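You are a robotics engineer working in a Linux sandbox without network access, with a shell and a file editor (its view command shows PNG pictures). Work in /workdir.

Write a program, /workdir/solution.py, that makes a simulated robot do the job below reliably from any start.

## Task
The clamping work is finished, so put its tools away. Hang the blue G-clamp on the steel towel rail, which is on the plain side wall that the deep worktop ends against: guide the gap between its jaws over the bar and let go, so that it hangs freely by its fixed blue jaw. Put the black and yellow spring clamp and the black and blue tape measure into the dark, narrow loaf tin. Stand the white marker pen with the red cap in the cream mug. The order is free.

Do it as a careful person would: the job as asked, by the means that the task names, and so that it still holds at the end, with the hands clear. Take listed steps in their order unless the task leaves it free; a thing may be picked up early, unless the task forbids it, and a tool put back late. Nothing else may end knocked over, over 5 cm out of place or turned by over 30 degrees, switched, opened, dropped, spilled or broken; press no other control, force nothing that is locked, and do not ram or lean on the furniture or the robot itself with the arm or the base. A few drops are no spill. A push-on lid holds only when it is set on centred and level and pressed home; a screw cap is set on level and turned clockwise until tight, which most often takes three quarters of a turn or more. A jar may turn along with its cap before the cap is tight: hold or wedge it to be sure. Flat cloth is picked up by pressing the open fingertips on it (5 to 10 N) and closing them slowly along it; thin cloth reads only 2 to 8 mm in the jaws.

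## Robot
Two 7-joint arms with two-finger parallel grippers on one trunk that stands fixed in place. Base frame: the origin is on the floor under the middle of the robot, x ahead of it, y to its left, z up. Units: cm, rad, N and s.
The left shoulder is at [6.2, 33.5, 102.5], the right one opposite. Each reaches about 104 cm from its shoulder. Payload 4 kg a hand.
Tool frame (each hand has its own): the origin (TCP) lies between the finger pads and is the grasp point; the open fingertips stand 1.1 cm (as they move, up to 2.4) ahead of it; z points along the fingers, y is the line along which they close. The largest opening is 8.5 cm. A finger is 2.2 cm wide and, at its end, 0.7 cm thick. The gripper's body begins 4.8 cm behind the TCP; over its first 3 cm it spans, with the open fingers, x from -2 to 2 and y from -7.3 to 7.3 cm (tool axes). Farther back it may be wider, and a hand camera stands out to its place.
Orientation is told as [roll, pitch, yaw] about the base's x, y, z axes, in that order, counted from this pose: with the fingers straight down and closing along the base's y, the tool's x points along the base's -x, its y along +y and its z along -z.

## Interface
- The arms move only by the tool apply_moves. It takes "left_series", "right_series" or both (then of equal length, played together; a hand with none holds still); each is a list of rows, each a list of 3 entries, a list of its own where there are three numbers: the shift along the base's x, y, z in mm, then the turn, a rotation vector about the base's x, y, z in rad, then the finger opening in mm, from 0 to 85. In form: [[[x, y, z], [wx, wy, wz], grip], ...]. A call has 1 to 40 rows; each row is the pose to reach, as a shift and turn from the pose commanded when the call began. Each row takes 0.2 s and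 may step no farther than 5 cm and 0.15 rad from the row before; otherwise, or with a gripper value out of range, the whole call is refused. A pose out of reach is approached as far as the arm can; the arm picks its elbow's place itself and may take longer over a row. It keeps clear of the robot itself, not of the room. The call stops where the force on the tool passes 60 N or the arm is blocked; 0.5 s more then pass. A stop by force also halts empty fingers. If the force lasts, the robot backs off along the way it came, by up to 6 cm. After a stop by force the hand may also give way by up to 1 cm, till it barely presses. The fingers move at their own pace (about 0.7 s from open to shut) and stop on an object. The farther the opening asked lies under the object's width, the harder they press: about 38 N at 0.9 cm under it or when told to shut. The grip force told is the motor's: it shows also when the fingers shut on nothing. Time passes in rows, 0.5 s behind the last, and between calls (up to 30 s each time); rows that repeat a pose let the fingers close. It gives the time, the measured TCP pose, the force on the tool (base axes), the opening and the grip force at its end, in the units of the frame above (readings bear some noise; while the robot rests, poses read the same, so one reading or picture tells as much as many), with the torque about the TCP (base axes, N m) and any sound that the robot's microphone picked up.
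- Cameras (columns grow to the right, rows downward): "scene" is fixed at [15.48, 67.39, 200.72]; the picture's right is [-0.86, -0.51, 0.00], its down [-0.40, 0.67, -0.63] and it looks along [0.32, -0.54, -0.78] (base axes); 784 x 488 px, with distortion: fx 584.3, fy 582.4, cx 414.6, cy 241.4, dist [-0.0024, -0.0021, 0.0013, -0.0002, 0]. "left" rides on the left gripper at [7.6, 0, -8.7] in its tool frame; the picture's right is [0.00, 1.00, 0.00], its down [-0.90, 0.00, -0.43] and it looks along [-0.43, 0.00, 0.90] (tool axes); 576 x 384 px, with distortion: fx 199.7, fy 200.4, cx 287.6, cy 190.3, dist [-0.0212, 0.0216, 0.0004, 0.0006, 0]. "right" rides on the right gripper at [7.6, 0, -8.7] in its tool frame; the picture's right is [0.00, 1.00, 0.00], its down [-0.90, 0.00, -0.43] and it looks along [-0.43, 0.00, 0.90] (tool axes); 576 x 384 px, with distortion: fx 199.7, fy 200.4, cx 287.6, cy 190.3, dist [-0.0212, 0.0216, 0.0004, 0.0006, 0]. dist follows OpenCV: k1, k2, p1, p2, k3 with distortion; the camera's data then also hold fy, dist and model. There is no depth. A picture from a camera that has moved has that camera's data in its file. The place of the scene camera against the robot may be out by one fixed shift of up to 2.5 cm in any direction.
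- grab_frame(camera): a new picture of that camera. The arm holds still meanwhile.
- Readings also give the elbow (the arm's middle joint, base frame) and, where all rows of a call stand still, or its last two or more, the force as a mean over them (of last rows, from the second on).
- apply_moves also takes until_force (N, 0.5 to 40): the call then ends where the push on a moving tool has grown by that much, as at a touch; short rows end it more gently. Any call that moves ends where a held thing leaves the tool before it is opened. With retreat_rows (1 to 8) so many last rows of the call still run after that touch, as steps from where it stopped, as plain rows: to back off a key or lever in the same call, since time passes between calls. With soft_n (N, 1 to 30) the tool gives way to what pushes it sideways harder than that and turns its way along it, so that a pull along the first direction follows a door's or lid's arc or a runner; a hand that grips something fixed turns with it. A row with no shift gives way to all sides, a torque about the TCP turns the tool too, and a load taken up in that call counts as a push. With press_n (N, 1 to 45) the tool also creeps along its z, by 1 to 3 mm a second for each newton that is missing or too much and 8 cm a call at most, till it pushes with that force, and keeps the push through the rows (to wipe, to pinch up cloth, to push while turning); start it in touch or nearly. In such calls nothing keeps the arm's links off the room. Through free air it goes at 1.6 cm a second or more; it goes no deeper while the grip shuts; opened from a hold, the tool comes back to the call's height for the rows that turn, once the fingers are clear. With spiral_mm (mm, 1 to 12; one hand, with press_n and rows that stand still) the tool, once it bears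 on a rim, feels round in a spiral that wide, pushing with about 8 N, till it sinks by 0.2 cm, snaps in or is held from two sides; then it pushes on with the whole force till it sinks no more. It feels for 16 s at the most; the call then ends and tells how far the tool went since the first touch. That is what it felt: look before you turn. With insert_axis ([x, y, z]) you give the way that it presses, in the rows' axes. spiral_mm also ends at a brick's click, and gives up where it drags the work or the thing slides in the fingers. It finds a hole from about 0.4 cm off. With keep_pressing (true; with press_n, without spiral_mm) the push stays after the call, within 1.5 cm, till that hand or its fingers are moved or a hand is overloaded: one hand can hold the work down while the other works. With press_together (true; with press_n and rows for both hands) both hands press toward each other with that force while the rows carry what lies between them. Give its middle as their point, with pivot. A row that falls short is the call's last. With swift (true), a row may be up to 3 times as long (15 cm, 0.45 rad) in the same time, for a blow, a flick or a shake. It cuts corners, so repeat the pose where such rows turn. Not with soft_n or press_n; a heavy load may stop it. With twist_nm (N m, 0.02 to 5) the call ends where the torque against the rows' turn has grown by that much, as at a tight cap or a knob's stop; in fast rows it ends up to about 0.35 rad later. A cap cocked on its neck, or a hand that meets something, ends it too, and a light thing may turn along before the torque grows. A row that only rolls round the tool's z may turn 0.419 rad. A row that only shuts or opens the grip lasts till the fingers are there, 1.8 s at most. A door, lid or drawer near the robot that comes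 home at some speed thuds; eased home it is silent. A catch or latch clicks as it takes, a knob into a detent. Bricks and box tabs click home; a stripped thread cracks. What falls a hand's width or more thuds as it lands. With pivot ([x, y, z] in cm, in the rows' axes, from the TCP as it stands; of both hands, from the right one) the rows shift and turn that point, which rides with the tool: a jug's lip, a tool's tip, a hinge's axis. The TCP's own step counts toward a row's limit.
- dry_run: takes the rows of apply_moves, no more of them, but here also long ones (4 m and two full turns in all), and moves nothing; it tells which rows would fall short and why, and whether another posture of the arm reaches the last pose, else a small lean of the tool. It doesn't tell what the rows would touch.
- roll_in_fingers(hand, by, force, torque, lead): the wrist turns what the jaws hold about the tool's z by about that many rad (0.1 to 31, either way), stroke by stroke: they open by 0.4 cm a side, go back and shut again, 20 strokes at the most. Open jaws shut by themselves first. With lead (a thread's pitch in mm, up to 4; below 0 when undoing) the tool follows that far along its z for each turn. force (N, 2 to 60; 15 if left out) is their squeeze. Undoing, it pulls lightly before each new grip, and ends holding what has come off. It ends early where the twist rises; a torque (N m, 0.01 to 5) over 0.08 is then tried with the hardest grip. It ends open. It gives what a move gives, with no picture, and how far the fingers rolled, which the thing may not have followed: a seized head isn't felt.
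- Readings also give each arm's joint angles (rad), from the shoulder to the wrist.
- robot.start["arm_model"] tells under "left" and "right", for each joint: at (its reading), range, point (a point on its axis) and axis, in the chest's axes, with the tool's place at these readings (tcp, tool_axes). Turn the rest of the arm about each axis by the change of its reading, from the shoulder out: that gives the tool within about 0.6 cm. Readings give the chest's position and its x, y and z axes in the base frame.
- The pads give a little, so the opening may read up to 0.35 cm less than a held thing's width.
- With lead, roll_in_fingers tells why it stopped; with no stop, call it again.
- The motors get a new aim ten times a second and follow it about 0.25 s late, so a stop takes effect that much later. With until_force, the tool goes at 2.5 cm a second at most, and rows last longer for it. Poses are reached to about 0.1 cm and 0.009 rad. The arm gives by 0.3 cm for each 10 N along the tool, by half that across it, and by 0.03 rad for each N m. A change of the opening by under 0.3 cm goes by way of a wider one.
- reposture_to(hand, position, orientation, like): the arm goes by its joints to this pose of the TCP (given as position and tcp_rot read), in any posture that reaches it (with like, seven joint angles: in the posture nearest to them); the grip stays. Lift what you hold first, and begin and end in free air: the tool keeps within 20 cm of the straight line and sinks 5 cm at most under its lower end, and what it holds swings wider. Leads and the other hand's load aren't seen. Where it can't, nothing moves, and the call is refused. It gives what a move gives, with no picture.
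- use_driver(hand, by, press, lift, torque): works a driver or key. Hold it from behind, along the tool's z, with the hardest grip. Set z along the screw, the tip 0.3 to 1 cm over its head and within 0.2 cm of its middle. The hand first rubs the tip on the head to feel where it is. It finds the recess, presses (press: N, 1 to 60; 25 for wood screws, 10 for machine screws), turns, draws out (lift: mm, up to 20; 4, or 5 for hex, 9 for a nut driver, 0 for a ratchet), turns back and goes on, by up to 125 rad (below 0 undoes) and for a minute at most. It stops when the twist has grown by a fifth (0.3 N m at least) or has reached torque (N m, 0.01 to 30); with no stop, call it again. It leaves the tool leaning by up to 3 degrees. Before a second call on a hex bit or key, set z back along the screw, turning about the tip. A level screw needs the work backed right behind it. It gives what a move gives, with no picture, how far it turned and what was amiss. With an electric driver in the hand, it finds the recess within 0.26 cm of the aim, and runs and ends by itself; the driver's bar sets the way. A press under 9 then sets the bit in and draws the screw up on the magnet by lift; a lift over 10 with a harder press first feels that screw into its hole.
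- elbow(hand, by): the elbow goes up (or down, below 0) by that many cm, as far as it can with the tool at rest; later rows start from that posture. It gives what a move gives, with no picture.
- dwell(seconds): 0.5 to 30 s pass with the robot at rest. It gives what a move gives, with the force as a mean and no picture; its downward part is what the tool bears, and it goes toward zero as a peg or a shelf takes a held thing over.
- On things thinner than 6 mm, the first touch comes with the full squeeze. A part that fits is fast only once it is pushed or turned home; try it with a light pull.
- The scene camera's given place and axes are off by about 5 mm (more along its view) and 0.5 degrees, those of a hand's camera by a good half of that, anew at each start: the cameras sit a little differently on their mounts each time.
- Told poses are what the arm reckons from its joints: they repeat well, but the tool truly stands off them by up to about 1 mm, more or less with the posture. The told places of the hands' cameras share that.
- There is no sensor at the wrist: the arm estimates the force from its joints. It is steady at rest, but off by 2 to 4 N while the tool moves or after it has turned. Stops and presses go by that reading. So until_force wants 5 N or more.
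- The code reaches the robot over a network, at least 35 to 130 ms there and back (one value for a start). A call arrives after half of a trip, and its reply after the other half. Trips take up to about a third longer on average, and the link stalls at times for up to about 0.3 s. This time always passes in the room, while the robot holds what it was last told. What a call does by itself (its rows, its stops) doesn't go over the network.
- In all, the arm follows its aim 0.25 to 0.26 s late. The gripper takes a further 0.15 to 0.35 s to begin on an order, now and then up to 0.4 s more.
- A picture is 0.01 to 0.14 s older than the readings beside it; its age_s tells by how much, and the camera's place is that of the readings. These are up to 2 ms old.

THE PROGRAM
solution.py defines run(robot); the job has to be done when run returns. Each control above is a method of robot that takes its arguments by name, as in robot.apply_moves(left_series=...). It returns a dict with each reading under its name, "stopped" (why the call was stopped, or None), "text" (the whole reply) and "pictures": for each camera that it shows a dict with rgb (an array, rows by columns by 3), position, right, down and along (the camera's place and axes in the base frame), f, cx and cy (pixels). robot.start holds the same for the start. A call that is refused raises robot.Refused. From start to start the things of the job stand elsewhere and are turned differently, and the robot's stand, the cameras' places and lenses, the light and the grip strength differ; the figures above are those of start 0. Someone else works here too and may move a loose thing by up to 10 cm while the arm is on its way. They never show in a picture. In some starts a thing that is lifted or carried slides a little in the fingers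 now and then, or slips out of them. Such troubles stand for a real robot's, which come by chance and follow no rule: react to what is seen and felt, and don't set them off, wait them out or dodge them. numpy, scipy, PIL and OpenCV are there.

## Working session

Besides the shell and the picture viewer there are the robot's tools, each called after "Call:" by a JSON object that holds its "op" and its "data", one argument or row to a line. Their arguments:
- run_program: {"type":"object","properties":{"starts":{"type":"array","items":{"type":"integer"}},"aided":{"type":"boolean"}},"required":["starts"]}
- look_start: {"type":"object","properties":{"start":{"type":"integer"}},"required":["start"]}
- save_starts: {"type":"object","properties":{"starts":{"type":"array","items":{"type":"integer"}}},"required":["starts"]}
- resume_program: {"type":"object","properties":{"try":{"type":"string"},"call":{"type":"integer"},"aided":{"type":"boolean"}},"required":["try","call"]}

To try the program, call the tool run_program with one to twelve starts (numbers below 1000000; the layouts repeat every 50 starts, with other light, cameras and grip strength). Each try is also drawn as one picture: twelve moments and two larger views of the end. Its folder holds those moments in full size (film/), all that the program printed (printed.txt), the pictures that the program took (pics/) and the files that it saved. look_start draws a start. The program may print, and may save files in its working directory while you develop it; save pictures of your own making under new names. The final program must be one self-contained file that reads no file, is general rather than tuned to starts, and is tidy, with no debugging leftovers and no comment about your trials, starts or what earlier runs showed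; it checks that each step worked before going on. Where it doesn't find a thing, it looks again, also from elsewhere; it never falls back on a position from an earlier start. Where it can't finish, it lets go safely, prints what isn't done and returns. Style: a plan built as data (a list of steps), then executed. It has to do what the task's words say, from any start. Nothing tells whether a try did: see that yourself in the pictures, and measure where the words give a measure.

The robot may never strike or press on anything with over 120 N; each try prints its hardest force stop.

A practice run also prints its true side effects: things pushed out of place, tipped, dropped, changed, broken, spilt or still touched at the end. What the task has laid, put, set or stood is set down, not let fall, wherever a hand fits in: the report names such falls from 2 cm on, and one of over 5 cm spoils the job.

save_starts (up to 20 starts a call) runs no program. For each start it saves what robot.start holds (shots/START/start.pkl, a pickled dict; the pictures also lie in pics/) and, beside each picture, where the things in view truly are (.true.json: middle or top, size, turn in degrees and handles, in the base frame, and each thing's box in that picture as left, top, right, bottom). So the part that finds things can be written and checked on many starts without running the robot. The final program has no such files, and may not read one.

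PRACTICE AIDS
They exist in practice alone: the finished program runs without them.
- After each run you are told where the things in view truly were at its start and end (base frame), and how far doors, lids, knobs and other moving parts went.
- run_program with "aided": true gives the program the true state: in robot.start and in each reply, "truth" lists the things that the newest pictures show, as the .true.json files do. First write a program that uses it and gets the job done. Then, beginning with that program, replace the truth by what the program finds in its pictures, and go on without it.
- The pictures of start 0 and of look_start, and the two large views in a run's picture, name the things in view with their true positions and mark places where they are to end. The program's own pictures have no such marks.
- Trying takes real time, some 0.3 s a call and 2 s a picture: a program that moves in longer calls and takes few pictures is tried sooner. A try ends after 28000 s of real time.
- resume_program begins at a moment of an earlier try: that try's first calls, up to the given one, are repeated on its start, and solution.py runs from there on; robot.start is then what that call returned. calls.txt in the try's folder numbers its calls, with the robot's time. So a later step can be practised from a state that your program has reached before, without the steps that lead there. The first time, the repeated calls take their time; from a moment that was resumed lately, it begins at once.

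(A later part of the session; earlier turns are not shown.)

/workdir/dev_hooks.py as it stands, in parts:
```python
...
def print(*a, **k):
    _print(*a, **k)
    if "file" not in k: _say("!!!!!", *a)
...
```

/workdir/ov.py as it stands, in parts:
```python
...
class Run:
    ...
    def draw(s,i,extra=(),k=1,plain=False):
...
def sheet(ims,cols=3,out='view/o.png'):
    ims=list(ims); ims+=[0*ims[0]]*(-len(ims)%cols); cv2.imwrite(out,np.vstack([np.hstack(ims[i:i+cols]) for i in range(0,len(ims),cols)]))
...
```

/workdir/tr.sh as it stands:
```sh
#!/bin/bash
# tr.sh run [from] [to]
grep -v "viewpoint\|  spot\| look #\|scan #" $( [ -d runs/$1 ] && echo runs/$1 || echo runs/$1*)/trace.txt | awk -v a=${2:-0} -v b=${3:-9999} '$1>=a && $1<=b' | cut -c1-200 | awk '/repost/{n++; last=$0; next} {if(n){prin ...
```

```bash
cd /workdir && sed -n 195,231p runs/018_start5/trace.txt | cut -c1-190; echo ...; sed -n 271,339p runs/018_start5/trace.txt | grep -v repost | cut -c1-190; python ov.py 018_start5 29 30 31 36 37 38 39 40 41
```

```text
 241.3  51    repost l (56.8 42.8 109.0 y-62) w1.65/22 F [ 0. -0. -1.]  
 241.3  52    viewpoint right right c3.5 lean48 w8.5
 245.1  52    repost r (44.7 -7.2 123.4 y133) w8.48/0 F [-5. -0. -2.]  
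 247.7  52    repost r (42.0 17.5 114.6 y155) w8.50/0 F [-4.  1. -2.]  
 247.7  52 look #26l [ 56.  35. 118.]
 247.7  52 look #27r [ 33.  15. 121.]
 247.7  53    fit_load #26l #27r d1.98 at[-2.3  2.7  0.6] z[ 0.22  0.14 -0.96] y[-0.22 -0.96 -0.19]
 247.7  53    spot #27r loaf tin (55.8 41.5 90.0 y134) m0.82 v1.00 o0.45 d0.47
 247.7  53    confirm #26l #27r loaf tin True
 247.7  54 PLACE loaf tin left c2.6 lean26 w1.6 (54.4 43.1 93.0 y-41)
 251.6  55    repost l (54.3 44.7 109.3 y-59) w1.65/22 F [ 1. -0. -4.]  
 252.7  55    repost l (53.9 45.7 108.1 y-58) w1.65/23 F [ 0.  1. -4.]  
 252.7  55 look #28l [ 55.  37. 115.]
 252.7  55 look #29r [ 33.  15. 121.]
 252.7  56    fit_load #28l #29r d0.00 at[-2.3  2.7  0.6] z[ 0.22  0.14 -0.96] y[-0.22 -0.96 -0.19]
 252.7  56    spot #29r loaf tin (55.7 41.6 90.0 y134) m0.82 v1.00 o0.45 d0.66
 252.7  56    confirm #28l #29r loaf tin True
 252.7  57 PLACE loaf tin left c2.4 lean26 w1.6 (54.4 43.1 93.0 y-41)
 258.4  57    apply_ l (54.0 45.7 101.2 y-58) w1.65/22 F [-1. -2.  0.]  
 260.0  57    apply_ l (53.9 45.6 98.6 y-58) w1.65/22 F [ 1.  2. -2.]  
 263.8  57    apply_ l (54.0 45.8 95.6 y-58) w1.58/22 F [-0.  2.  4.]  
 263.8  57 look #30l [ 55.  37. 103.]
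 263.8  57 look #31r [ 33.  15. 121.]
 263.8  57    spot #31r loaf tin (55.8 41.4 90.0 y134) m0.85 v0.61 o0.31 d0.45
 263.8  57    confirm #30l #31r loaf tin True
 266.8  57    apply_ l (53.9 45.8 95.5 y-58) w3.63/0 F [-1. -2.  0.]  
 269.9  57    apply_ l (52.3 44.1 112.5 y-58) w3.63/0 F [-2. -0.  0.]  
 271.7  57    apply_ l (52.3 44.1 112.5 y-58) w8.50/0 F [-2. -0.  0.]  
 271.7  58    viewpoint left left c1.9 lean12 w8.5
 271.7  58    viewpoint right right c3.3 lean48 w8.5
 274.5  58    repost l (52.4 46.4 113.8 y-42) w8.50/0 F [ 1. -1.  2.]  
 274.5  58 look #32l [ 57.  43. 124.]
 274.5  58    spot #32l tape measure (30.5 38.5 93.3 y156) m0.48 v0.79 o0.20 d8.14
 274.5  58    spot #32l loaf tin (56.0 41.3 90.0 y134) m0.82 v0.81 o0.40 d0.28
 274.5  59    spot #32l marker pen (39.1 54.2 90.9 y-154) m0.68 v0.99 o0.44 d0.20
 274.5  59    at_home #32l spring clamp True (54.7 43.4 91.7 y-42) (53.9 44.5 91.7 y104) m0.37 v0.62 o0.00
 274.5  59 ===== True
...
 337.8  76 !!!!! put the tape measure into the loaf tin: the left hand met something 2.1 cm before its aim
 340.0  76    apply_ l (52.0 46.2 108.0 y136) w3.20/22 F [ 1. -1. -2.]  
 340.0  77    viewpoint left left c2.4 lean14 w3.2
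 340.0  77    viewpoint right right c2.9 lean68 w8.5
 346.5  77 look #38r [ 54.  24. 117.]
 346.5  78    spot #38r loaf tin (56.0 41.6 90.0 y134) m0.74 v0.77 o0.37 d0.42
 346.5  78    scan #38r mu(25.7 67.2 90.0 y175) lo(56.1 41.4 90.0 y135) ma(39.1 54.2 90.9 y-154) G-(65.6 -59.3 102.8 y-47) sp(54.7 43.4 91.7 y-42)
 346.5  78    spot #38r loaf tin (56.0 41.6 90.0 y134) m0.74 v0.77 o0.37 d0.42
 346.5  78    spot #38r marker pen (39.1 55.0 90.9 y-151) m0.49 v0.71 o0.44 d1.13
 346.5  80    viewpoint left left c2.6 lean29 w3.2
 346.5  80    viewpoint right right c2.8 lean47 w8.5
 353.3  81 look #39r [ 47.  24. 118.]
 353.3  81    spot #39r loaf tin (55.9 41.6 90.0 y133) m0.75 v0.79 o0.35 d0.62
 353.3  81    scan #39r mu(25.7 67.2 90.0 y175) lo(56.1 41.4 90.0 y135) ma(39.1 54.2 90.9 y-154) G-(65.6 -59.3 102.8 y-47) sp(54.7 43.4 91.7 y-42)
 353.3  81    spot #39r loaf tin (55.9 41.6 90.0 y133) m0.75 v0.79 o0.35 d0.62
 353.3  81    spot #39r marker pen (39.0 54.7 90.9 y-152) m0.82 v0.98 o0.66 d0.73
 353.3  82    viewpoint left left c2.3 lean8 w3.2
 353.3  83    viewpoint right right c2.6 lean48 w8.5
 357.6  83 look #40r [ 47.  28. 122.]
 357.6  83    spot #40r loaf tin (56.1 41.7 90.0 y134) m0.73 v0.74 o0.34 d0.45
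 357.6  83    scan #40r mu(25.7 67.2 90.0 y175) lo(56.1 41.4 90.0 y135) ma(39.0 54.7 90.9 y-152) G-(65.6 -59.3 102.8 y-47) sp(54.7 43.4 91.7 y-42)
 357.6  83    spot #40r loaf tin (56.1 41.7 90.0 y134) m0.73 v0.74 o0.34 d0.45
 357.6  83    spot #40r marker pen (39.2 54.8 90.9 y-153) m0.75 v0.98 o0.58 d0.23
 357.6  85    viewpoint left left c2.6 lean18 w3.2
 357.6  85    viewpoint right right c2.8 lean41 w8.5
 362.2  85 look #41r [ 61.  22. 121.]
 362.2  85    spot #41r loaf tin (56.3 41.6 90.0 y134) m0.74 v0.78 o0.39 d0.54
 362.2  85    scan #41r mu(25.7 67.2 90.0 y175) lo(56.1 41.4 90.0 y135) ma(39.2 54.8 90.9 y-153) G-(65.6 -59.3 102.8 y-47) sp(54.7 43.4 91.7 y-42)
 362.2  86    spot #41r loaf tin (56.3 41.6 90.0 y134) m0.74 v0.78 o0.39 d0.54
 362.2  86    spot #41r marker pen (39.4 54.7 90.9 y-151) m0.47 v0.50 o0.38 d0.37
 362.2  86    viewpoint left left c2.4 lean17 w3.2
 362.2  86    viewpoint right right c2.8 lean42 w8.5
 365.8  87 look #42r [ 55.  25. 124.]
 365.8  87    spot #42r loaf tin (56.1 41.7 90.0 y134) m0.76 v0.75 o0.37 d0.46
 365.8  87    scan #42r mu(25.7 67.2 90.0 y175) lo(56.1 41.4 90.0 y135) ma(39.2 54.8 90.9 y-153) G-(65.6 -59.3 102.8 y-47) sp(54.7 43.4 91.7 y-42)
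 365.8  87    spot #42r loaf tin (56.1 41.7 90.0 y134) m0.76 v0.75 o0.37 d0.46
 365.8  87    spot #42r marker pen (39.2 54.7 90.9 y-152) m0.73 v0.98 o0.59 d0.18
 365.8  88    viewpoint left left c2.5 lean4 w3.2
 365.8  88    viewpoint right right c2.6 lean44 w8.5
 369.5  88 look #43r [ 59.  24. 119.]
 369.5  88    spot #43r loaf tin (56.2 41.7 90.0 y134) m0.77 v0.78 o0.40 d0.50
 369.5  88    scan #43r mu(25.7 67.2 90.0 y175) lo(56.1 41.4 90.0 y135) ma(39.2 54.7 90.9 y-152) G-(65.6 -59.3 102.8 y-47) sp(54.7 43.4 91.7 y-42)
 369.5  88    spot #43r loaf tin (56.2 41.7 90.0 y134) m0.77 v0.78 o0.40 d0.50
 369.5  89    spot #43r marker pen (39.2 54.9 90.9 y-151) m0.51 v0.63 o0.43 d0.23
 369.5  89    viewpoint left left c2.3 lean15 w3.2
 369.5  90    viewpoint right right c2.8 lean43 w8.5
 373.0  90 look #44r [ 54.  22. 118.]
 373.0  90    spot #44r loaf tin (55.9 41.5 90.0 y133) m0.72 v0.79 o0.35 d0.58
 373.0  90    scan #44r mu(25.7 67.2 90.0 y175) lo(56.1 41.4 90.0 y135) ma(39.2 54.7 90.9 y-152) G-(65.6 -59.3 102.8 y-47) sp(54.7 43.4 91.7 y-42)
 373.0  90    spot #44r loaf tin (55.9 41.5 90.0 y133) m0.72 v0.79 o0.35 d0.58
 373.0  91    spot #44r marker pen (39.2 54.9 90.9 y-147) m0.48 v0.75 o0.44 d0.68
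 373.0  91    viewpoint left left c2.3 lean3 w3.2
 373.0  92    viewpoint right right c2.8 lean50 w8.5
 377.0  92 look #45r [ 58.  28. 123.]
 377.0  92    spot #45r loaf tin (56.0 41.9 90.0 y134) m0.78 v0.71 o0.36 d0.63
 377.0  92    scan #45r mu(25.7 67.2 90.0 y175) lo(56.1 41.4 90.0 y135) ma(39.2 54.7 90.9 y-152) G-(65.6 -59.3 102.8 y-47) sp(54.7 43.4 91.7 y-42)
 377.0  92    spot #45r loaf tin (56.0 41.9 90.0 y134) m0.78 v0.71 o0.36 d0.63
 377.0  93    spot #45r marker pen (39.2 54.9 90.9 y-153) m0.82 v0.83 o0.58 d0.28
 377.0  93 !!!!! put the tape measure into the loaf tin: the loaf tin was not found
```

View /workdir/view/o.png

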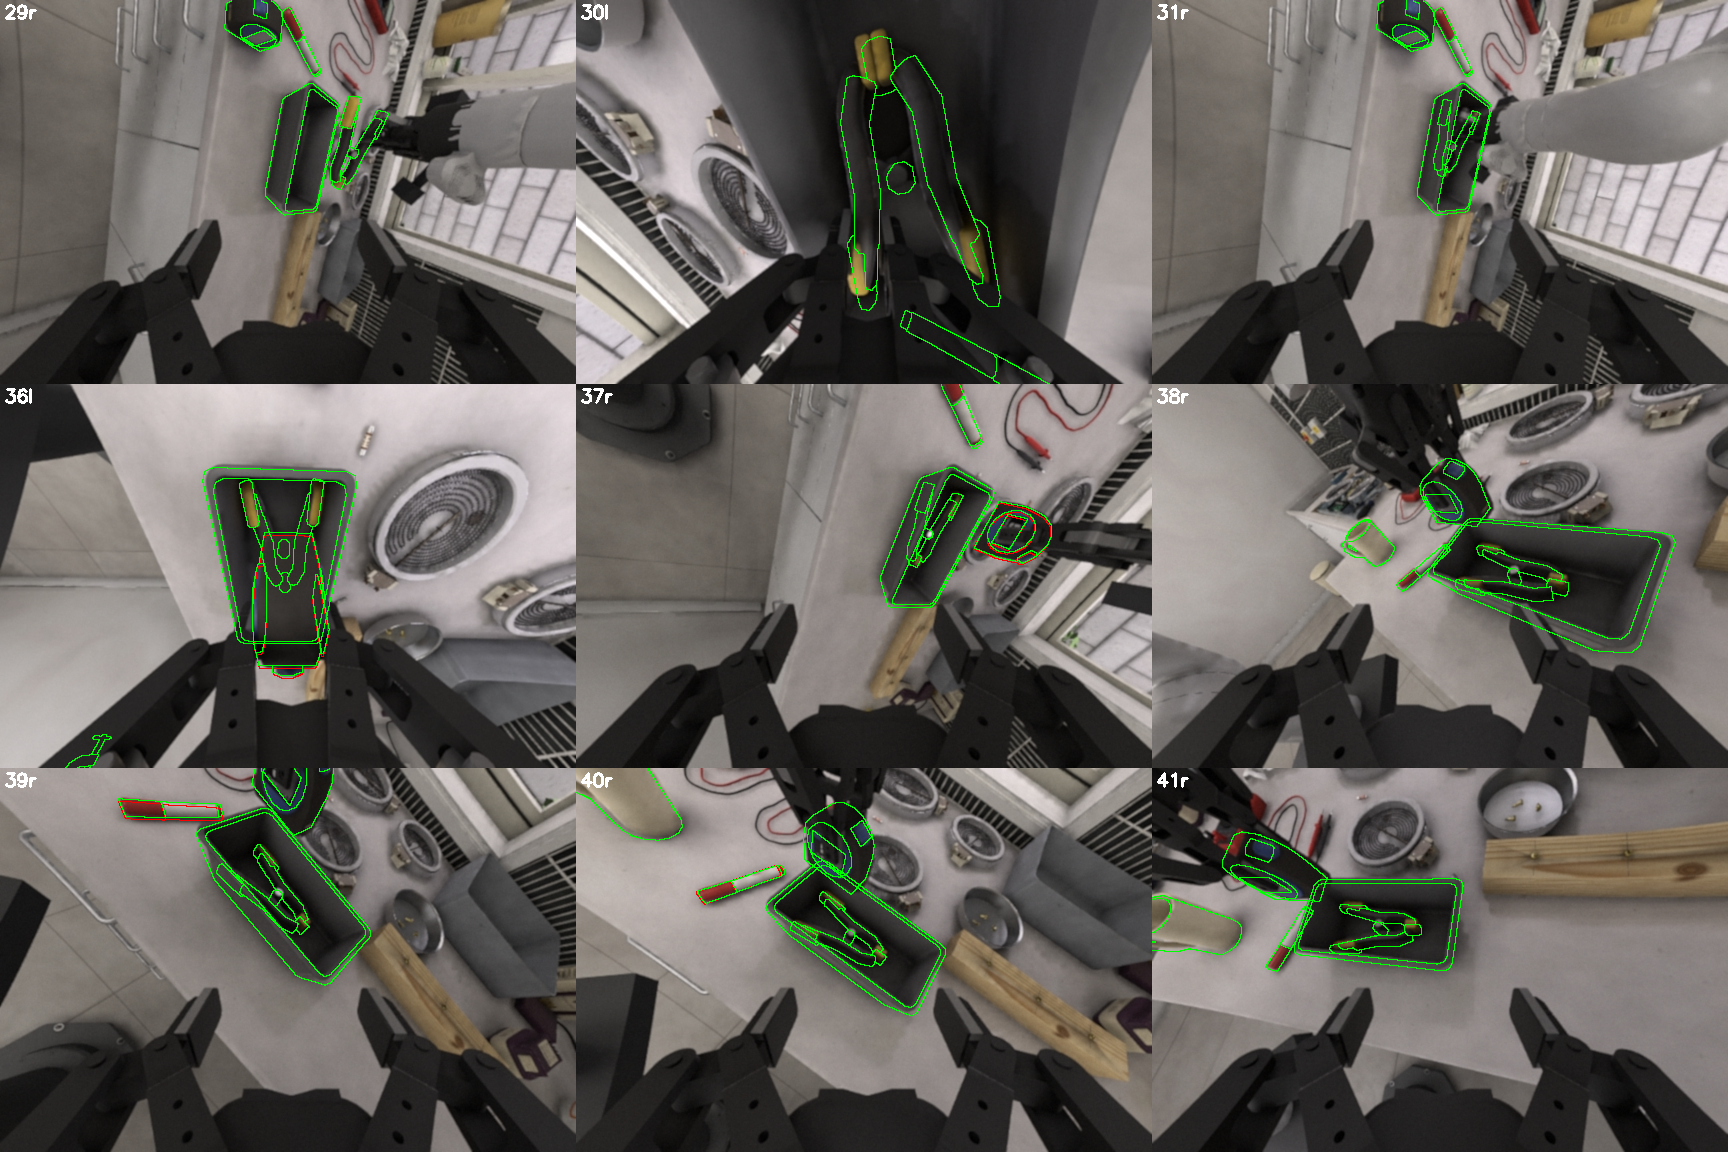

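```bash
cd /workdir && ./tr.sh 018_start5 412 470 | head -60; python ov.py 018_start5 35 46 47 48 55 56 57 65 66
```

```text
 412.2 103 repost l (32.3 41.3 107.6 y27) w3.20/22 F [ 2. -1. -4.] x1
 412.2 103 !!!!! set down what is held: the load kept shifting in the fingers
 412.2 104 fit_load #55l d1.44 at[ 1.3 -0. 0.3] z[-0.15 0.15 -0.98] y[0.03 0.99 0.15]
 412.2 105 PLACE worktop left c0.7 lean12 w3.2 (33.1 41.4 93.2 y149)
 419.2 105 repost l (31.9 42.3 107.0 y-30) w3.20/22 F [ 2. -0. -5.] x2
 419.2 106 fit_load #56l #57r d0.00 at[ 1.3 -0. 0.3] z[-0.15 0.15 -0.98] y[0.03 0.99 0.15]
 419.2 107 PLACE worktop left c0.4 lean12 w3.2 (33.1 41.4 93.2 y149)
 424.0 107 mv l (31.8 42.4 100.1 y-30) w3.20/22 F [-0. -0. -2.] 
 425.6 107 mv l (31.9 42.4 97.5 y-30) w3.20/22 F [-1. -1. -3.] 
 428.5 107 mv l (31.9 42.4 97.0 y-30) w3.20/22 F [ 1. 0. -3.] 
 428.5 107 !!!!! set down what is held: the left hand met something 2.7 cm before its aim
 430.7 107 mv l (31.8 42.4 106.9 y-30) w3.20/22 F [ 2. 0. -3.] 
 430.7 107 fit_load #58l d0.00 at[ 1.3 -0. 0.3] z[-0.15 0.15 -0.98] y[0.03 0.99 0.15]
 430.7 108 PLACE worktop left c0.4 lean12 w3.2 (33.1 41.4 93.2 y149)
 430.7 109 fit_load #59l #60r d0.00 at[ 1.3 -0. 0.3] z[-0.15 0.15 -0.98] y[0.03 0.99 0.15]
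 430.7 109 PLACE worktop left c0.4 lean12 w3.2 (33.1 41.4 93.2 y149)
 436.9 109 mv l (31.8 42.3 100.0 y-30) w3.20/22 F [ 0. 1. -3.] 
 438.4 109 mv l (31.9 42.3 97.5 y-30) w3.20/22 F [-2. -1. -2.] 
 441.3 109 mv l (31.9 42.4 97.0 y-30) w3.20/23 F [ 0. -0. -3.] 
 441.3 109 !!!!! set down what is held: the left hand met something 2.7 cm before its aim
 443.5 109 mv l (31.9 42.4 106.9 y-30) w3.20/22 F [ 1. -0. -3.] 
 443.5 110 fit_load #61l d0.00 at[ 1.3 -0. 0.3] z[-0.15 0.15 -0.98] y[0.03 0.99 0.15]
 443.5 110 PLACE worktop left c0.4 lean12 w3.2 (33.1 41.4 93.2 y149)
 443.5 112 fit_load #62l #63r d0.00 at[ 1.3 -0. 0.3] z[-0.15 0.15 -0.98] y[0.03 0.99 0.15]
 443.5 112 PLACE worktop left c0.4 lean12 w3.2 (33.1 41.4 93.2 y149)
 449.9 112 mv l (31.8 42.4 100.0 y-30) w3.20/23 F [-1. -1. -0.] 
 451.5 112 mv l (31.9 42.4 97.5 y-30) w3.20/23 F [-1. 1. -4.] 
 454.4 112 mv l (31.8 42.3 97.0 y-30) w3.20/23 F [ 0. -1. -3.] 
 454.4 112 !!!!! set down what is held: the left hand met something 2.7 cm before its aim
 456.6 112 mv l (31.9 42.5 106.9 y-30) w3.20/23 F [ 1. -1. -2.] 
 456.6 113 fit_load #64l d0.00 at[ 1.3 -0. 0.3] z[-0.15 0.15 -0.98] y[0.03 0.99 0.15]
 456.6 113 PLACE worktop left c0.4 lean12 w3.2 (33.1 41.4 93.2 y149)
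 456.6 114 fit_load #65l #66r d0.38 at[ 1.3 -0.1 0.5] z[-0.18 0.13 -0.98] y[0.01 0.99 0.13]
 456.6 115 PLACE worktop left c0.4 lean12 w3.2 (33.1 41.4 93.2 y149)
 460.3 115 mv l (31.8 42.4 107.1 y-28) w3.20/22 F [-1. -1. -2.] 
 463.7 115 mv l (31.7 42.3 100.2 y-28) w3.20/23 F [ 1. 1. -3.] 
 465.3 115 mv l (31.9 42.4 97.6 y-28) w3.20/23 F [ 1. -2. -2.] 
 468.3 115 mv l (31.9 42.4 97.1 y-28) w3.20/22 F [-1. 1. -3.] 
 468.3 115 !!!!! set down what is held: the left hand met something 2.6 cm before its aim
 468.3 115 ===== False
 468.3 115 !!!!! Not done: set down what is held; put the tape measure into the loaf tin; stand the marker pen in the mug; take the hands clear
```

View /workdir/view/o.png

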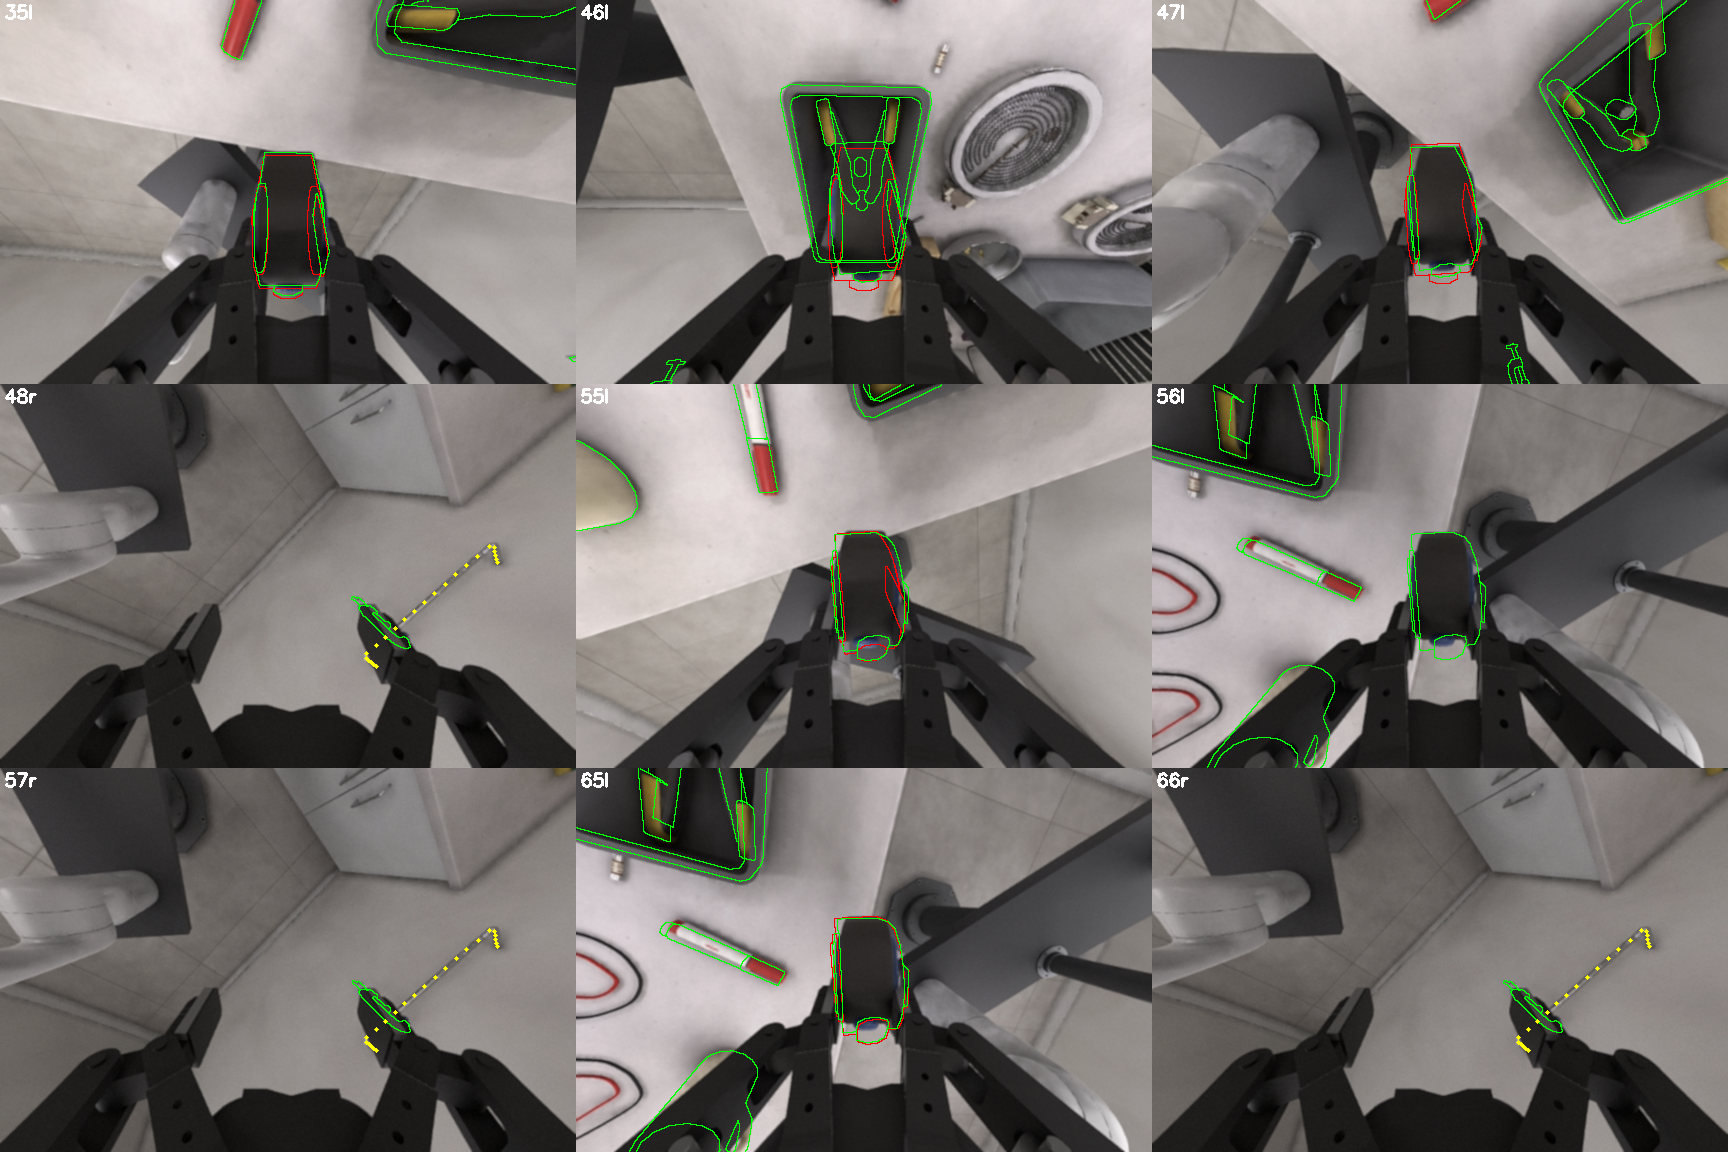

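```bash
cd /workdir && grep -n "=====\|!!!!!" runs/018_start0/trace.txt | cut -c1-150 | sed -n 7,40p; t=$(grep "===== put the spring" runs/018_start0/trace.txt | head -1 | awk '{print $1}'); ./tr.sh 018_start0 $t 620 | head -130
```

```text
68:  82.3  69 ===== hang the G-clamp on the towel rail
83: 109.8  77 !!!!! hang the G-clamp on the towel rail: the G-clamp is no longer where it was
154: 217.3  97 ===== True
155: 217.3  97 ===== put the spring clamp into the loaf tin
233: 353.6 115 !!!!! put the spring clamp into the loaf tin: the left hand has no way to the loaf tin in this grasp
238: 353.6 116 !!!!! put the spring clamp into the loaf tin: the left hand has no way to the loaf tin in this grasp
243: 353.6 118 !!!!! put the spring clamp into the loaf tin: the left hand has no way to the loaf tin in this grasp
248: 353.6 119 !!!!! put the spring clamp into the loaf tin: the left hand has no way to the loaf tin in this grasp
253: 353.6 120 !!!!! put the spring clamp into the loaf tin: the left hand has no way to the loaf tin in this grasp
254: 353.6 120 ===== False
255: 353.6 120 ===== set down what is held
271: 383.2 124 !!!!! set down what is held: the left hand met something 2.2 cm before its aim
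288: 408.1 128 ===== True
289: 408.1 128 ===== put the tape measure into the loaf tin
343: 484.1 149 ===== True
344: 484.1 149 ===== stand the marker pen in the mug
398: 554.4 157 ===== True
399: 554.4 157 ===== take the hands clear
405: 568.6 157 ===== True
406: 568.6 157 ===== put the spring clamp into the loaf tin
501: 696.3 177 !!!!! put the spring clamp into the loaf tin: the left hand met something 2.5 cm before its aim
583: 761.8 191 ===== True
584: 761.8 191 ===== take the hands clear
590: 774.6 192 ===== True
591: 774.6 192 !!!!! All the tools are put away.
 217.3 97 repost l (32.9 -40.4 106.8 y-24) w8.50/0 F [-0. -1. 0.] x1
 217.3 97 at_home #19l G-clamp True (24.1 -58.1 103.3 y-98) (24.1 -58.1 103.3 y-98) m0.84 v1.00 o0.48
 217.3 97 ===== True
 217.3 97 ===== put the spring clamp into the loaf tin
 217.3 101 PICK spring clamp left c4.7 lean12 w1.5 at[-2.1 -2.7 0.2] z[ 0. 0. -1.] y[-0.22 0.97 0. ]
 231.7 101 repost l (72.6 11.8 104.8 y103) w8.50/0 F [ 1. -0. 0.] x4
 234.7 102 mv l (72.6 11.8 104.8 y103) w3.53/0 F [ 0. -0. 0.] 
 238.2 102 mv l (71.7 11.6 97.8 y104) w3.53/0 F [-0. -1. -1.] 
 238.2 103 confirm #21l spring clamp True
 241.9 103 mv l (72.6 11.9 92.8 y103) w3.53/0 F [ 0. -1. 1.] 
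 243.5 103 mv l (72.6 11.9 92.8 y103) w1.68/37 F [ 1. -1. 1.] 
 245.3 103 mv l (72.7 11.8 95.9 y103) w1.68/37 F [ 1. 0. -2.] 
 247.1 103 mv l (72.6 11.9 104.8 y103) w1.68/37 F [-0. -0. -2.] 
 247.1 104 fit_load #22l d1.13 at[-2.1 -2.6 -0.3] z[-0.01 0.21 -0.98] y[-0.21 0.96 0.21]
 247.1 104 PLACE loaf tin None 
 247.1 110 HANDOVER at[-5.2 3.5 0.2] z[0. 0. 1.] y[-0.22 -0.97 0. ]
 274.9 110 repost r (61.9 -42.9 141.7 y74) w8.50/0 F [0. 0. 0.] x6
 274.9 110 REFUSED right from [-0.002, 0.051, -0.019, 1.117, 0.438, 0.998, 1.391] to [0.02, 0.35, 0.01, 0.99, 0.85, 0.15, 1.19] other [-0.23, 0.855, -0.286, 0.833, 1.838, -1.491, 0.353]
 285.6 110 repost r (71.2 -1.4 119.8 y-173) w8.50/0 F [4. 2. 2.] x4
 285.6 112 fit_load #23l #24r d0.87 at[-2. -2.7 0. ] z[-0.08 0.17 -0.98] y[-0.21 0.96 0.18]
 288.8 112 mv r (71.2 -1.4 119.9 y-173) w3.53/0 F [4. 2. 2.] 
 289.8 112 mv r (71.8 -1.7 119.9 y-168) w3.53/0 F [-1. 0. -0.] 
 293.7 112 mv r (71.4 6.3 118.6 y-168) w3.53/0 F [ 0. -2. 2.] 
 295.3 112 mv r (71.2 6.4 118.8 y-168) w1.49/38 F [-3. -2. 3.] 
 296.7 112 mv l (70.9 10.0 125.6 y-175) w3.73/0 F [ 4. 2. -1.] 
 298.5 112 mv l (70.1 18.0 126.0 y-175) w3.73/0 F [2. 0. 0.] 
 311.9 112 repost l (30.9 32.9 130.6 y-91) w3.73/0 F [ 2. -1. -1.] x4
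 311.9 112 fit_load #25r d1.77 at[-5.4 3.5 -0.2] z[0.11 0.01 0.99] y[-0.2 -0.98 0.04]
 311.9 112 PLACE loaf tin None 
 311.9 112 HANDOVER at[-2.1 -2.7 -0.2] z[ 0. 0. -1.] y[ 0.22 -0.97 0. ]
 314.7 112 mv l (31.0 32.9 130.6 y-91) w8.50/0 F [ 1. -2. -1.] 
 319.5 113 repost l (49.1 13.6 121.5 y-63) w8.50/0 F [-1. 0. -1.] x2
 319.5 113 REFUSED left from [-0.168, 0.349, -0.182, 1.18, -0.717, 1.681, 1.185] to [-0.3, 0.95, -0.32, 1.1, -1.45, 1.53, 0.78] other [-0.059, 1.028, -0.274, 0.873, 1.854, -1.391, 1.061]
 321.4 113 repost l (58.4 9.7 120.2 y-22) w8.48/0 F [ 0. 0. -0.] x1
 321.4 113 REFUSED left from [-0.227, 0.649, -0.234, 1.136, -1.091, 1.613, 0.986] to [-0.3, 0.95, -0.32, 1.1, -1.45, 1.53, 0.78] other [-0.059, 1.026, -0.274, 0.873, 1.854, -1.391, 1.061]
 322.9 113 repost l (64.0 10.1 119.4 y-4) w8.48/0 F [ 0. 2. -1.] x1
 322.9 113 REFUSED left from [-0.264, 0.801, -0.276, 1.114, -1.267, 1.574, 0.878] to [-0.3, 0.95, -0.32, 1.1, -1.45, 1.53, 0.78] other [-0.059, 1.026, -0.274, 0.873, 1.854, -1.391, 1.061]
 325.2 113 repost l (69.9 12.3 118.0 y7) w8.50/0 F [ 0. 0. -1.] x2
 325.2 114 fit_load #26l #27r d2.74 at[-5.5 3.6 -0.2] z[-0.09 0.03 1. ] y[-0.23 -0.97 0. ]
 328.6 114 mv l (69.9 12.3 118.0 y8) w3.53/0 F [-0. 1. -0.] 
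 330.3 114 mv l (71.8 11.7 119.2 y-3) w3.53/0 F [ 0. -0. -0.] 
 334.1 114 mv l (71.2 3.7 119.3 y-3) w3.53/0 F [0. 1. 0.] 
 336.3 114 mv l (71.3 3.7 119.3 y-3) w1.58/37 F [-1. -1. -1.] 
 338.7 114 mv r (71.4 0.5 113.0 y-175) w3.53/0 F [-2. -0. 1.] 
 340.6 114 mv r (71.5 -7.4 112.4 y-175) w3.53/0 F [-2. 1. 3.] 
 353.6 114 repost r (30.9 -32.8 130.6 y91) w3.53/0 F [-3. -4. 1.] x4
 353.6 115 fit_load #28l d2.89 at[-2.4 -2.9 0. ] z[-0.12 0.25 -0.96] y[ 0.27 -0.92 -0.28]
 353.6 115 PLACE loaf tin None 
 353.6 115 !!!!! put the spring clamp into the loaf tin: the left hand has no way to the loaf tin in this grasp
 353.6 116 fit_load #29l d0.82 at[-2.3 -2.7 -0.5] z[-0.08 0.27 -0.96] y[ 0.28 -0.92 -0.28]
 353.6 116 PLACE loaf tin None 
 353.6 116 HANDOVER None
 353.6 116 !!!!! put the spring clamp into the loaf tin: the left hand has no way to the loaf tin in this grasp
 353.6 117 fit_load #30l d0.00 at[-2.3 -2.7 -0.5] z[-0.08 0.27 -0.96] y[ 0.28 -0.92 -0.28]
 353.6 118 PLACE loaf tin None 
 353.6 118 HANDOVER None
 353.6 118 !!!!! put the spring clamp into the loaf tin: the left hand has no way to the loaf tin in this grasp
 353.6 118 fit_load #31l d0.00 at[-2.3 -2.7 -0.5] z[-0.08 0.27 -0.96] y[ 0.28 -0.92 -0.28]
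 353.6 119 PLACE loaf tin None 
 353.6 119 HANDOVER None
 353.6 119 !!!!! put the spring clamp into the loaf tin: the left hand has no way to the loaf tin in this grasp
 353.6 120 fit_load #32l d0.00 at[-2.3 -2.7 -0.5] z[-0.08 0.27 -0.96] y[ 0.28 -0.92 -0.28]
 353.6 120 PLACE loaf tin None 
 353.6 120 HANDOVER None
 353.6 120 !!!!! put the spring clamp into the loaf tin: the left hand has no way to the loaf tin in this grasp
 353.6 120 ===== False
 353.6 120 ===== set down what is held
 353.6 121 fit_load #33l d0.00 at[-2.3 -2.7 -0.5] z[-0.08 0.27 -0.96] y[ 0.28 -0.92 -0.28]
 353.6 122 PLACE worktop left c0.8 lean16 w1.6 (75.7 9.9 91.1 y-59)
 371.4 122 repost l (71.9 10.2 104.1 y-43) w1.58/38 F [-1. -2. -2.] x4
 371.4 123 fit_load #34l #35r d0.73 at[-2.4 -2.6 -0.9] z[-0.05 0.32 -0.95] y[ 0.27 -0.91 -0.32]
 371.4 124 PLACE worktop left c0.3 lean18 w1.6 (75.7 9.9 91.1 y-59)
 374.1 124 mv l (71.9 10.4 103.5 y-44) w1.58/37 F [-1. -2. -2.] 
 377.5 124 mv l (72.0 10.4 96.6 y-44) w1.58/37 F [-1. -1. -0.] 
 379.3 124 mv l (71.9 10.3 94.1 y-44) w1.58/38 F [ 1. 1. -1.] 
 383.2 124 mv l (72.0 10.4 93.1 y-44) w1.58/38 F [ 0. -0. 1.] 
 383.2 124 !!!!! set down what is held: the left hand met something 2.2 cm before its aim
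 385.4 124 mv l (71.9 10.4 103.5 y-44) w1.58/37 F [ 1. -0. -2.] 
 385.4 125 fit_load #36l d2.05 at[-2.6 -2.6 0.2] z[-0.1 0. -1. ] y[ 0.24 -0.97 -0.03]
 385.4 125 PLACE worktop left c1.4 lean13 w1.6 (75.7 9.9 91.9 y-89)
 390.9 126 repost l (72.8 12.3 104.9 y-75) w1.58/37 F [ 2. 0. -0.] x2
 390.9 127 fit_load #37l #38r d0.41 at[-2.6 -2.6 0.4] z[-0.07 -0.01 -1. ] y[ 0.24 -0.97 -0. ]
 390.9 128 PLACE worktop left c1.0 lean11 w1.6 (75.7 9.9 91.9 y-89)
 393.9 128 mv l (72.8 12.3 105.3 y-75) w1.58/37 F [ 0. 1. -1.] 
 397.3 128 mv l (72.9 12.4 98.2 y-74) w1.58/37 F [ 0. -0. 1.] 
 399.1 128 mv l (72.8 12.4 95.7 y-75) w1.58/37 F [-0. -0. -0.] 
 402.9 128 mv l (72.8 12.4 93.0 y-75) w1.58/38 F [-0. 1. 3.] 
 404.9 128 mv l (72.8 12.4 93.0 y-75) w3.56/0 F [ 0. 1. -1.] 
 408.1 128 mv l (71.3 12.2 109.6 y-75) w3.56/0 F [ 0. -0. -1.] 
 408.1 128 ===== True
 408.1 128 ===== put the tape measure into the loaf tin
 409.7 128 mv l (71.3 12.2 109.6 y-75) w8.48/0 F [-1. 1. -0.] 
 411.5 128 mv r (31.0 -32.8 130.6 y91) w8.50/0 F [-5. -3. 0.] 
 411.5 136 PICK tape measure left c1.9 lean36 w3.5 at[-0.5 -0. 0.1] z[-0.59 -0. -0.81] y[-0. 1. 0.]
 422.0 136 repost l (73.9 25.6 106.6 y-60) w8.48/0 F [ 0. 0. -1.] x1
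 424.9 137 mv l (74.0 25.6 106.6 y-60) w5.48/0 F [ 0. 1. -1.] 
 428.9 137 mv l (72.3 28.2 98.7 y-59) w5.48/0 F [2. 0. 0.] 
 428.9 137 confirm #40l tape measure True
 432.7 137 mv l (73.8 25.6 94.6 y-59) w5.48/0 F [-2. 1. 1.] 
 434.3 137 mv l (73.8 25.7 94.6 y-59) w3.20/38 F [-0. 2. 1.] 
 436.1 137 mv l (73.8 25.6 97.6 y-59) w3.20/37 F [-2. -1. -4.] 
 438.1 137 mv l (73.8 25.6 106.7 y-60) w3.20/37 F [-2. -1. -3.] 
 438.1 138 fit_load #41l d1.05 at[-0.3 0. -0.1] z[-0.46 0.08 -0.88] y[-0. 1. 0.09]
 438.1 140 PLACE loaf tin left c1.8 lean36 w3.2 (88.8 14.9 94.1 y179)
 458.7 144 repost r (88.3 -9.8 110.9 y-45) w8.50/0 F [-1. -3. 2.] x5
 458.7 145 fit_load #42l #43r d0.80 at[-0.2 -0. 0.2] z[-0.57 0.04 -0.82] y[-0. 1. 0.06]
 458.7 145 confirm #42l #43r loaf tin True
 458.7 147 PLACE loaf tin left c0.7 lean34 w3.2 (89.4 14.9 93.6 y179)
 462.9 147 mv l (88.7 15.0 107.1 y3) w3.20/37 F [-3. -0. -2.] 
 466.4 147 mv l (88.8 15.0 100.0 y1) w3.20/37 F [ 0. -1. -2.] 
 468.1 147 mv l (88.7 14.9 97.5 y1) w3.20/37 F [ 0. 1. -1.] 
 473.8 147 mv l (88.7 15.1 95.1 y2) w3.20/38 F [ 0. 0. -2.] 
 473.8 147 confirm #44l #45r loaf tin None
 473.8 147 confirm #46s loaf tin True
 476.4 147 mv l (88.8 15.1 95.1 y2) w5.25/0 F [ 0. -1. -2.] 
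 479.4 147 mv l (85.4 15.4 110.8 y3) w5.25/0 F [-1. -1. -2.] 
 481.1 147 mv l (85.4 15.4 110.8 y3) w8.50/0 F [-1. -0. -2.] 
 484.1 148 repost l (79.5 22.2 117.5 y0) w8.50/0 F [ 0. -0. -2.] x1
 484.1 149 at_home #47l tape measure True (89.1 14.8 93.7 y-178) (89.7 15.0 92.1 y2) m0.57 v0.62 o0.10
 484.1 149 ===== True
 484.1 149 ===== stand the marker pen in the mug
 484.1 149 PICK marker pen left c2.0 lean12 w1.8 at[ 4.6 -0. 0.5] z[ 0. 0. -1.] y[ 0. -1. 0.]
 497.6 149 repost l (78.0 44.3 104.9 y-53) w8.50/0 F [ 0. -1. -2.] x4
 500.5 151 mv l (78.0 44.3 104.9 y-53) w3.80/0 F [ 1. -1. -1.] 
 504.0 151 mv l (76.9 43.6 97.8 y-53) w3.80/0 F [-1. 1. 0.] 
 504.0 151 confirm #49l marker pen True
 507.6 151 mv l (77.6 44.3 92.8 y-53) w3.80/0 F [-1. -1. 0.] 
 509.2 151 mv l (77.6 44.3 92.8 y-53) w1.95/37 F [-1. -1. 1.] 
 511.0 151 mv l (77.7 44.2 95.8 y-53) w1.95/38 F [-0. -0. -0.] 
 513.0 151 mv l (77.7 44.2 104.9 y-53) w1.95/37 F [ 1. -1. -2.] 
```

```bash
cd /workdir && python - <<'E'
from ov import *
r=Run('018_start0')
for i in (21,22,23,24,25,26,27,28,29,34,36):
    t=r.recs[i]['truth']; 
    T=[x for x in (t or []) if 'spring' in str(x.get('name',''))] if isinstance(t,list) else t
    print(i,T)
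sheet([r.draw(i) for i in (22,23,24,25,26,27,28,34,36)])
E
cat dev.py | head -60
```

```text
21 [{'name': 'spring clamp', 'centre': [77.7, 9.8, 91.2], 'size': [15.2, 4.3, 2.3], 'yaw': -90.0, 'tilt': 2, 'foot_top_z': [89.9, 92.6], 'handles': [[75.5, 13.5, 91.1]]}]
22 [{'name': 'spring clamp', 'centre': [77.8, 9.9, 103.6], 'size': [15.2, 4.3, 2.3], 'yaw': -89.0, 'tilt': 5, 'foot_top_z': [102.0, 105.2], 'handles': [[75.6, 13.5, 103.3]]}]
23 [{'name': 'spring clamp', 'centre': [75.3, 8.2, 122.4], 'size': [15.2, 4.3, 2.3], 'yaw': 7.0, 'tilt': 96, 'foot_top_z': [116.8, 127.9], 'handles': [[71.0, 7.9, 122.6]]}]
24 [{'name': 'spring clamp', 'centre': [75.3, 8.2, 122.4], 'size': [15.2, 4.3, 2.3], 'yaw': 7.0, 'tilt': 96, 'foot_top_z': [116.8, 127.9], 'handles': [[71.0, 7.9, 122.6]]}]
25 [{'name': 'spring clamp', 'centre': [75.6, 8.2, 121.9], 'size': [15.2, 4.3, 2.3], 'yaw': 7.0, 'tilt': 96, 'foot_top_z': [116.5, 127.3], 'handles': [[71.4, 7.9, 122.2]]}]
26 [{'name': 'spring clamp', 'centre': [75.7, 2.0, 116.0], 'size': [15.2, 4.3, 2.3], 'yaw': 1.0, 'tilt': 93, 'foot_top_z': [110.3, 121.7], 'handles': [[71.4, 2.0, 116.1]]}]
27 [{'name': 'spring clamp', 'centre': [75.7, 2.0, 116.0], 'size': [15.2, 4.3, 2.3], 'yaw': 1.0, 'tilt': 93, 'foot_top_z': [110.3, 121.7], 'handles': [[71.4, 2.0, 116.1]]}]
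28 [{'name': 'spring clamp', 'centre': [75.6, 1.9, 116.6], 'size': [15.2, 4.3, 2.3], 'yaw': 1.0, 'tilt': 93, 'foot_top_z': [110.9, 122.4], 'handles': [[71.4, 2.0, 116.7]]}]
29 [{'name': 'spring clamp', 'centre': [75.6, 1.9, 116.6], 'size': [15.2, 4.3, 2.3], 'yaw': 1.0, 'tilt': 93, 'foot_top_z': [110.9, 122.4], 'handles': [[71.4, 2.0, 116.7]]}]
34 [{'name': 'spring clamp', 'centre': [77.4, 11.2, 104.2], 'size': [15.2, 4.3, 2.3], 'yaw': -57.0, 'tilt': 20, 'foot_top_z': [101.6, 106.7], 'handles': [[73.7, 13.1, 103.1]]}]
36 [{'name': 'spring clamp', 'centre': [77.4, 11.3, 103.7], 'size': [15.2, 4.3, 2.3], 'yaw': -57.0, 'tilt': 20, 'foot_top_z': [101.3, 106.1], 'handles': [[73.7, 13.2, 102.7]]}]
import json,pickle,os,numpy as np
def load(s):
    d=pickle.load(open(f'/workdir/shots/{s}/start.pkl','rb'))
    T={}
    for c in ['scene','left','right']:
        for t in json.load(open(f'/workdir/shots/{s}/pics/000_{c}.true.json'))['things']: T.setdefault(t['name'],t)
    return d,T
SS=sorted(int(s) for s in os.listdir('/workdir/shots'))
import cv2
def proj(c,P):
    P=np.asarray(P,float); d=P-c['position']
    z=d@c['along']; x=d@c['right']/z; y=d@c['down']/z
    k1,k2,p1,p2,k3=c['dist']; r=x*x+y*y; s=1+k1*r+k2*r*r+k3*r**3
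    return np.stack([c['f']*(x*s+2*p1*x*y+p2*(r+2*x*x))+c['cx'],c['fy']*(y*s+p1*(r+2*y*y)+2*p2*x*y)+c['cy']],-1)
def ortho(c,o,ex,ey,xr,yr,ppc=35,grid=True):
    xs=np.arange(xr[0],xr[1],1/ppc); ys=np.arange(yr[1],yr[0],-1/ppc)
    P=np.array(o)+xs[None,:,None]*np.array(ex)+ys[:,None,None]*np.array(ey)
    uv=proj(c,P).astype(np.float32)
    im=cv2.remap(c['rgb'][...,::-1].copy(),uv[...,0],uv[...,1],cv2.INTER_CUBIC)
    im=np.clip(im*1.35,0,255).astype(np.uint8)
    if grid:
        for x in range(int(np.ceil(xr[0])),int(xr[1])+1):
            for y in range(int(np.ceil(yr[0])),int(yr[1])+1):
                cv2.circle(im,(int((x-xr[0])*ppc),int((yr[1]-y)*ppc)),2 if x%5==0 and y%5==0 else 1,(0,0,255) if x*y==0 else (0,255,0),-1)
    return im
def fr(t,z):
    a=np.radians(t['yaw']); c=t.get('centre',t.get('top'))
    return [c[0],c[1],z],[np.cos(a),np.sin(a),0],[-np.sin(a),np.cos(a),0]
def ray(c,u,v): return c['along']+c['right']*(u-c['cx'])/c['f']+c['down']*(v-c['cy'])/c['fy']
def onz(c,u,v,z):
    d=ray(c,u,v); return c['position']+d*(z-c['position'][2])/d[2]
def onx(c,u,v,x):
    d=ray(c,u,v); return c['position']+d*(x-c['position'][0])/d[0]
def pic(path):
    c=json.load(open(path[:-4]+'.json')); c={k:(np.array(v) if isinstance(v,list) else v) for k,v in c.items()}
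    c['rgb']=cv2.imread(path)[...,::-1].copy(); return c
TN={'G-clamp':'g clamp','spring clamp':'spring clamp','tape measure':'tape measure','marker pen':'marker pen','loaf tin':'loaf tin','mug':'mug'}
def true_pose(name,T):
    t=T.get(TN.get(name,name))
    if t is None: return None
    a=np.radians(t['yaw']); c=np.array(t.get('centre',t.get('top')),float)
    P=np.eye(4); P[:2,:2]=[[np.cos(a),-np.sin(a)],[np.sin(a),np.cos(a)]]
    if name=='spring clamp': c+=P[:3,1]*-2.15; c[2]+=.05
    if name=='mug':
        if 'centre' in t: c+=P[:3,0]*-1.85
        c[2]=90
    if name=='loaf tin': c[2]=90
    if name=='towel rail': c[2]=110; P[:2,:2]=P[:2,:2]@[[0,-1],[1,0]]
    P[:3,3]=c
    if name=='G-clamp': P[2,3]=91.05; P[:3,1:3]=P[:3,1:3]@[[np.cos(.1),np.sin(.1)],[-np.sin(.1),np.cos(.1)]]
    return P
```

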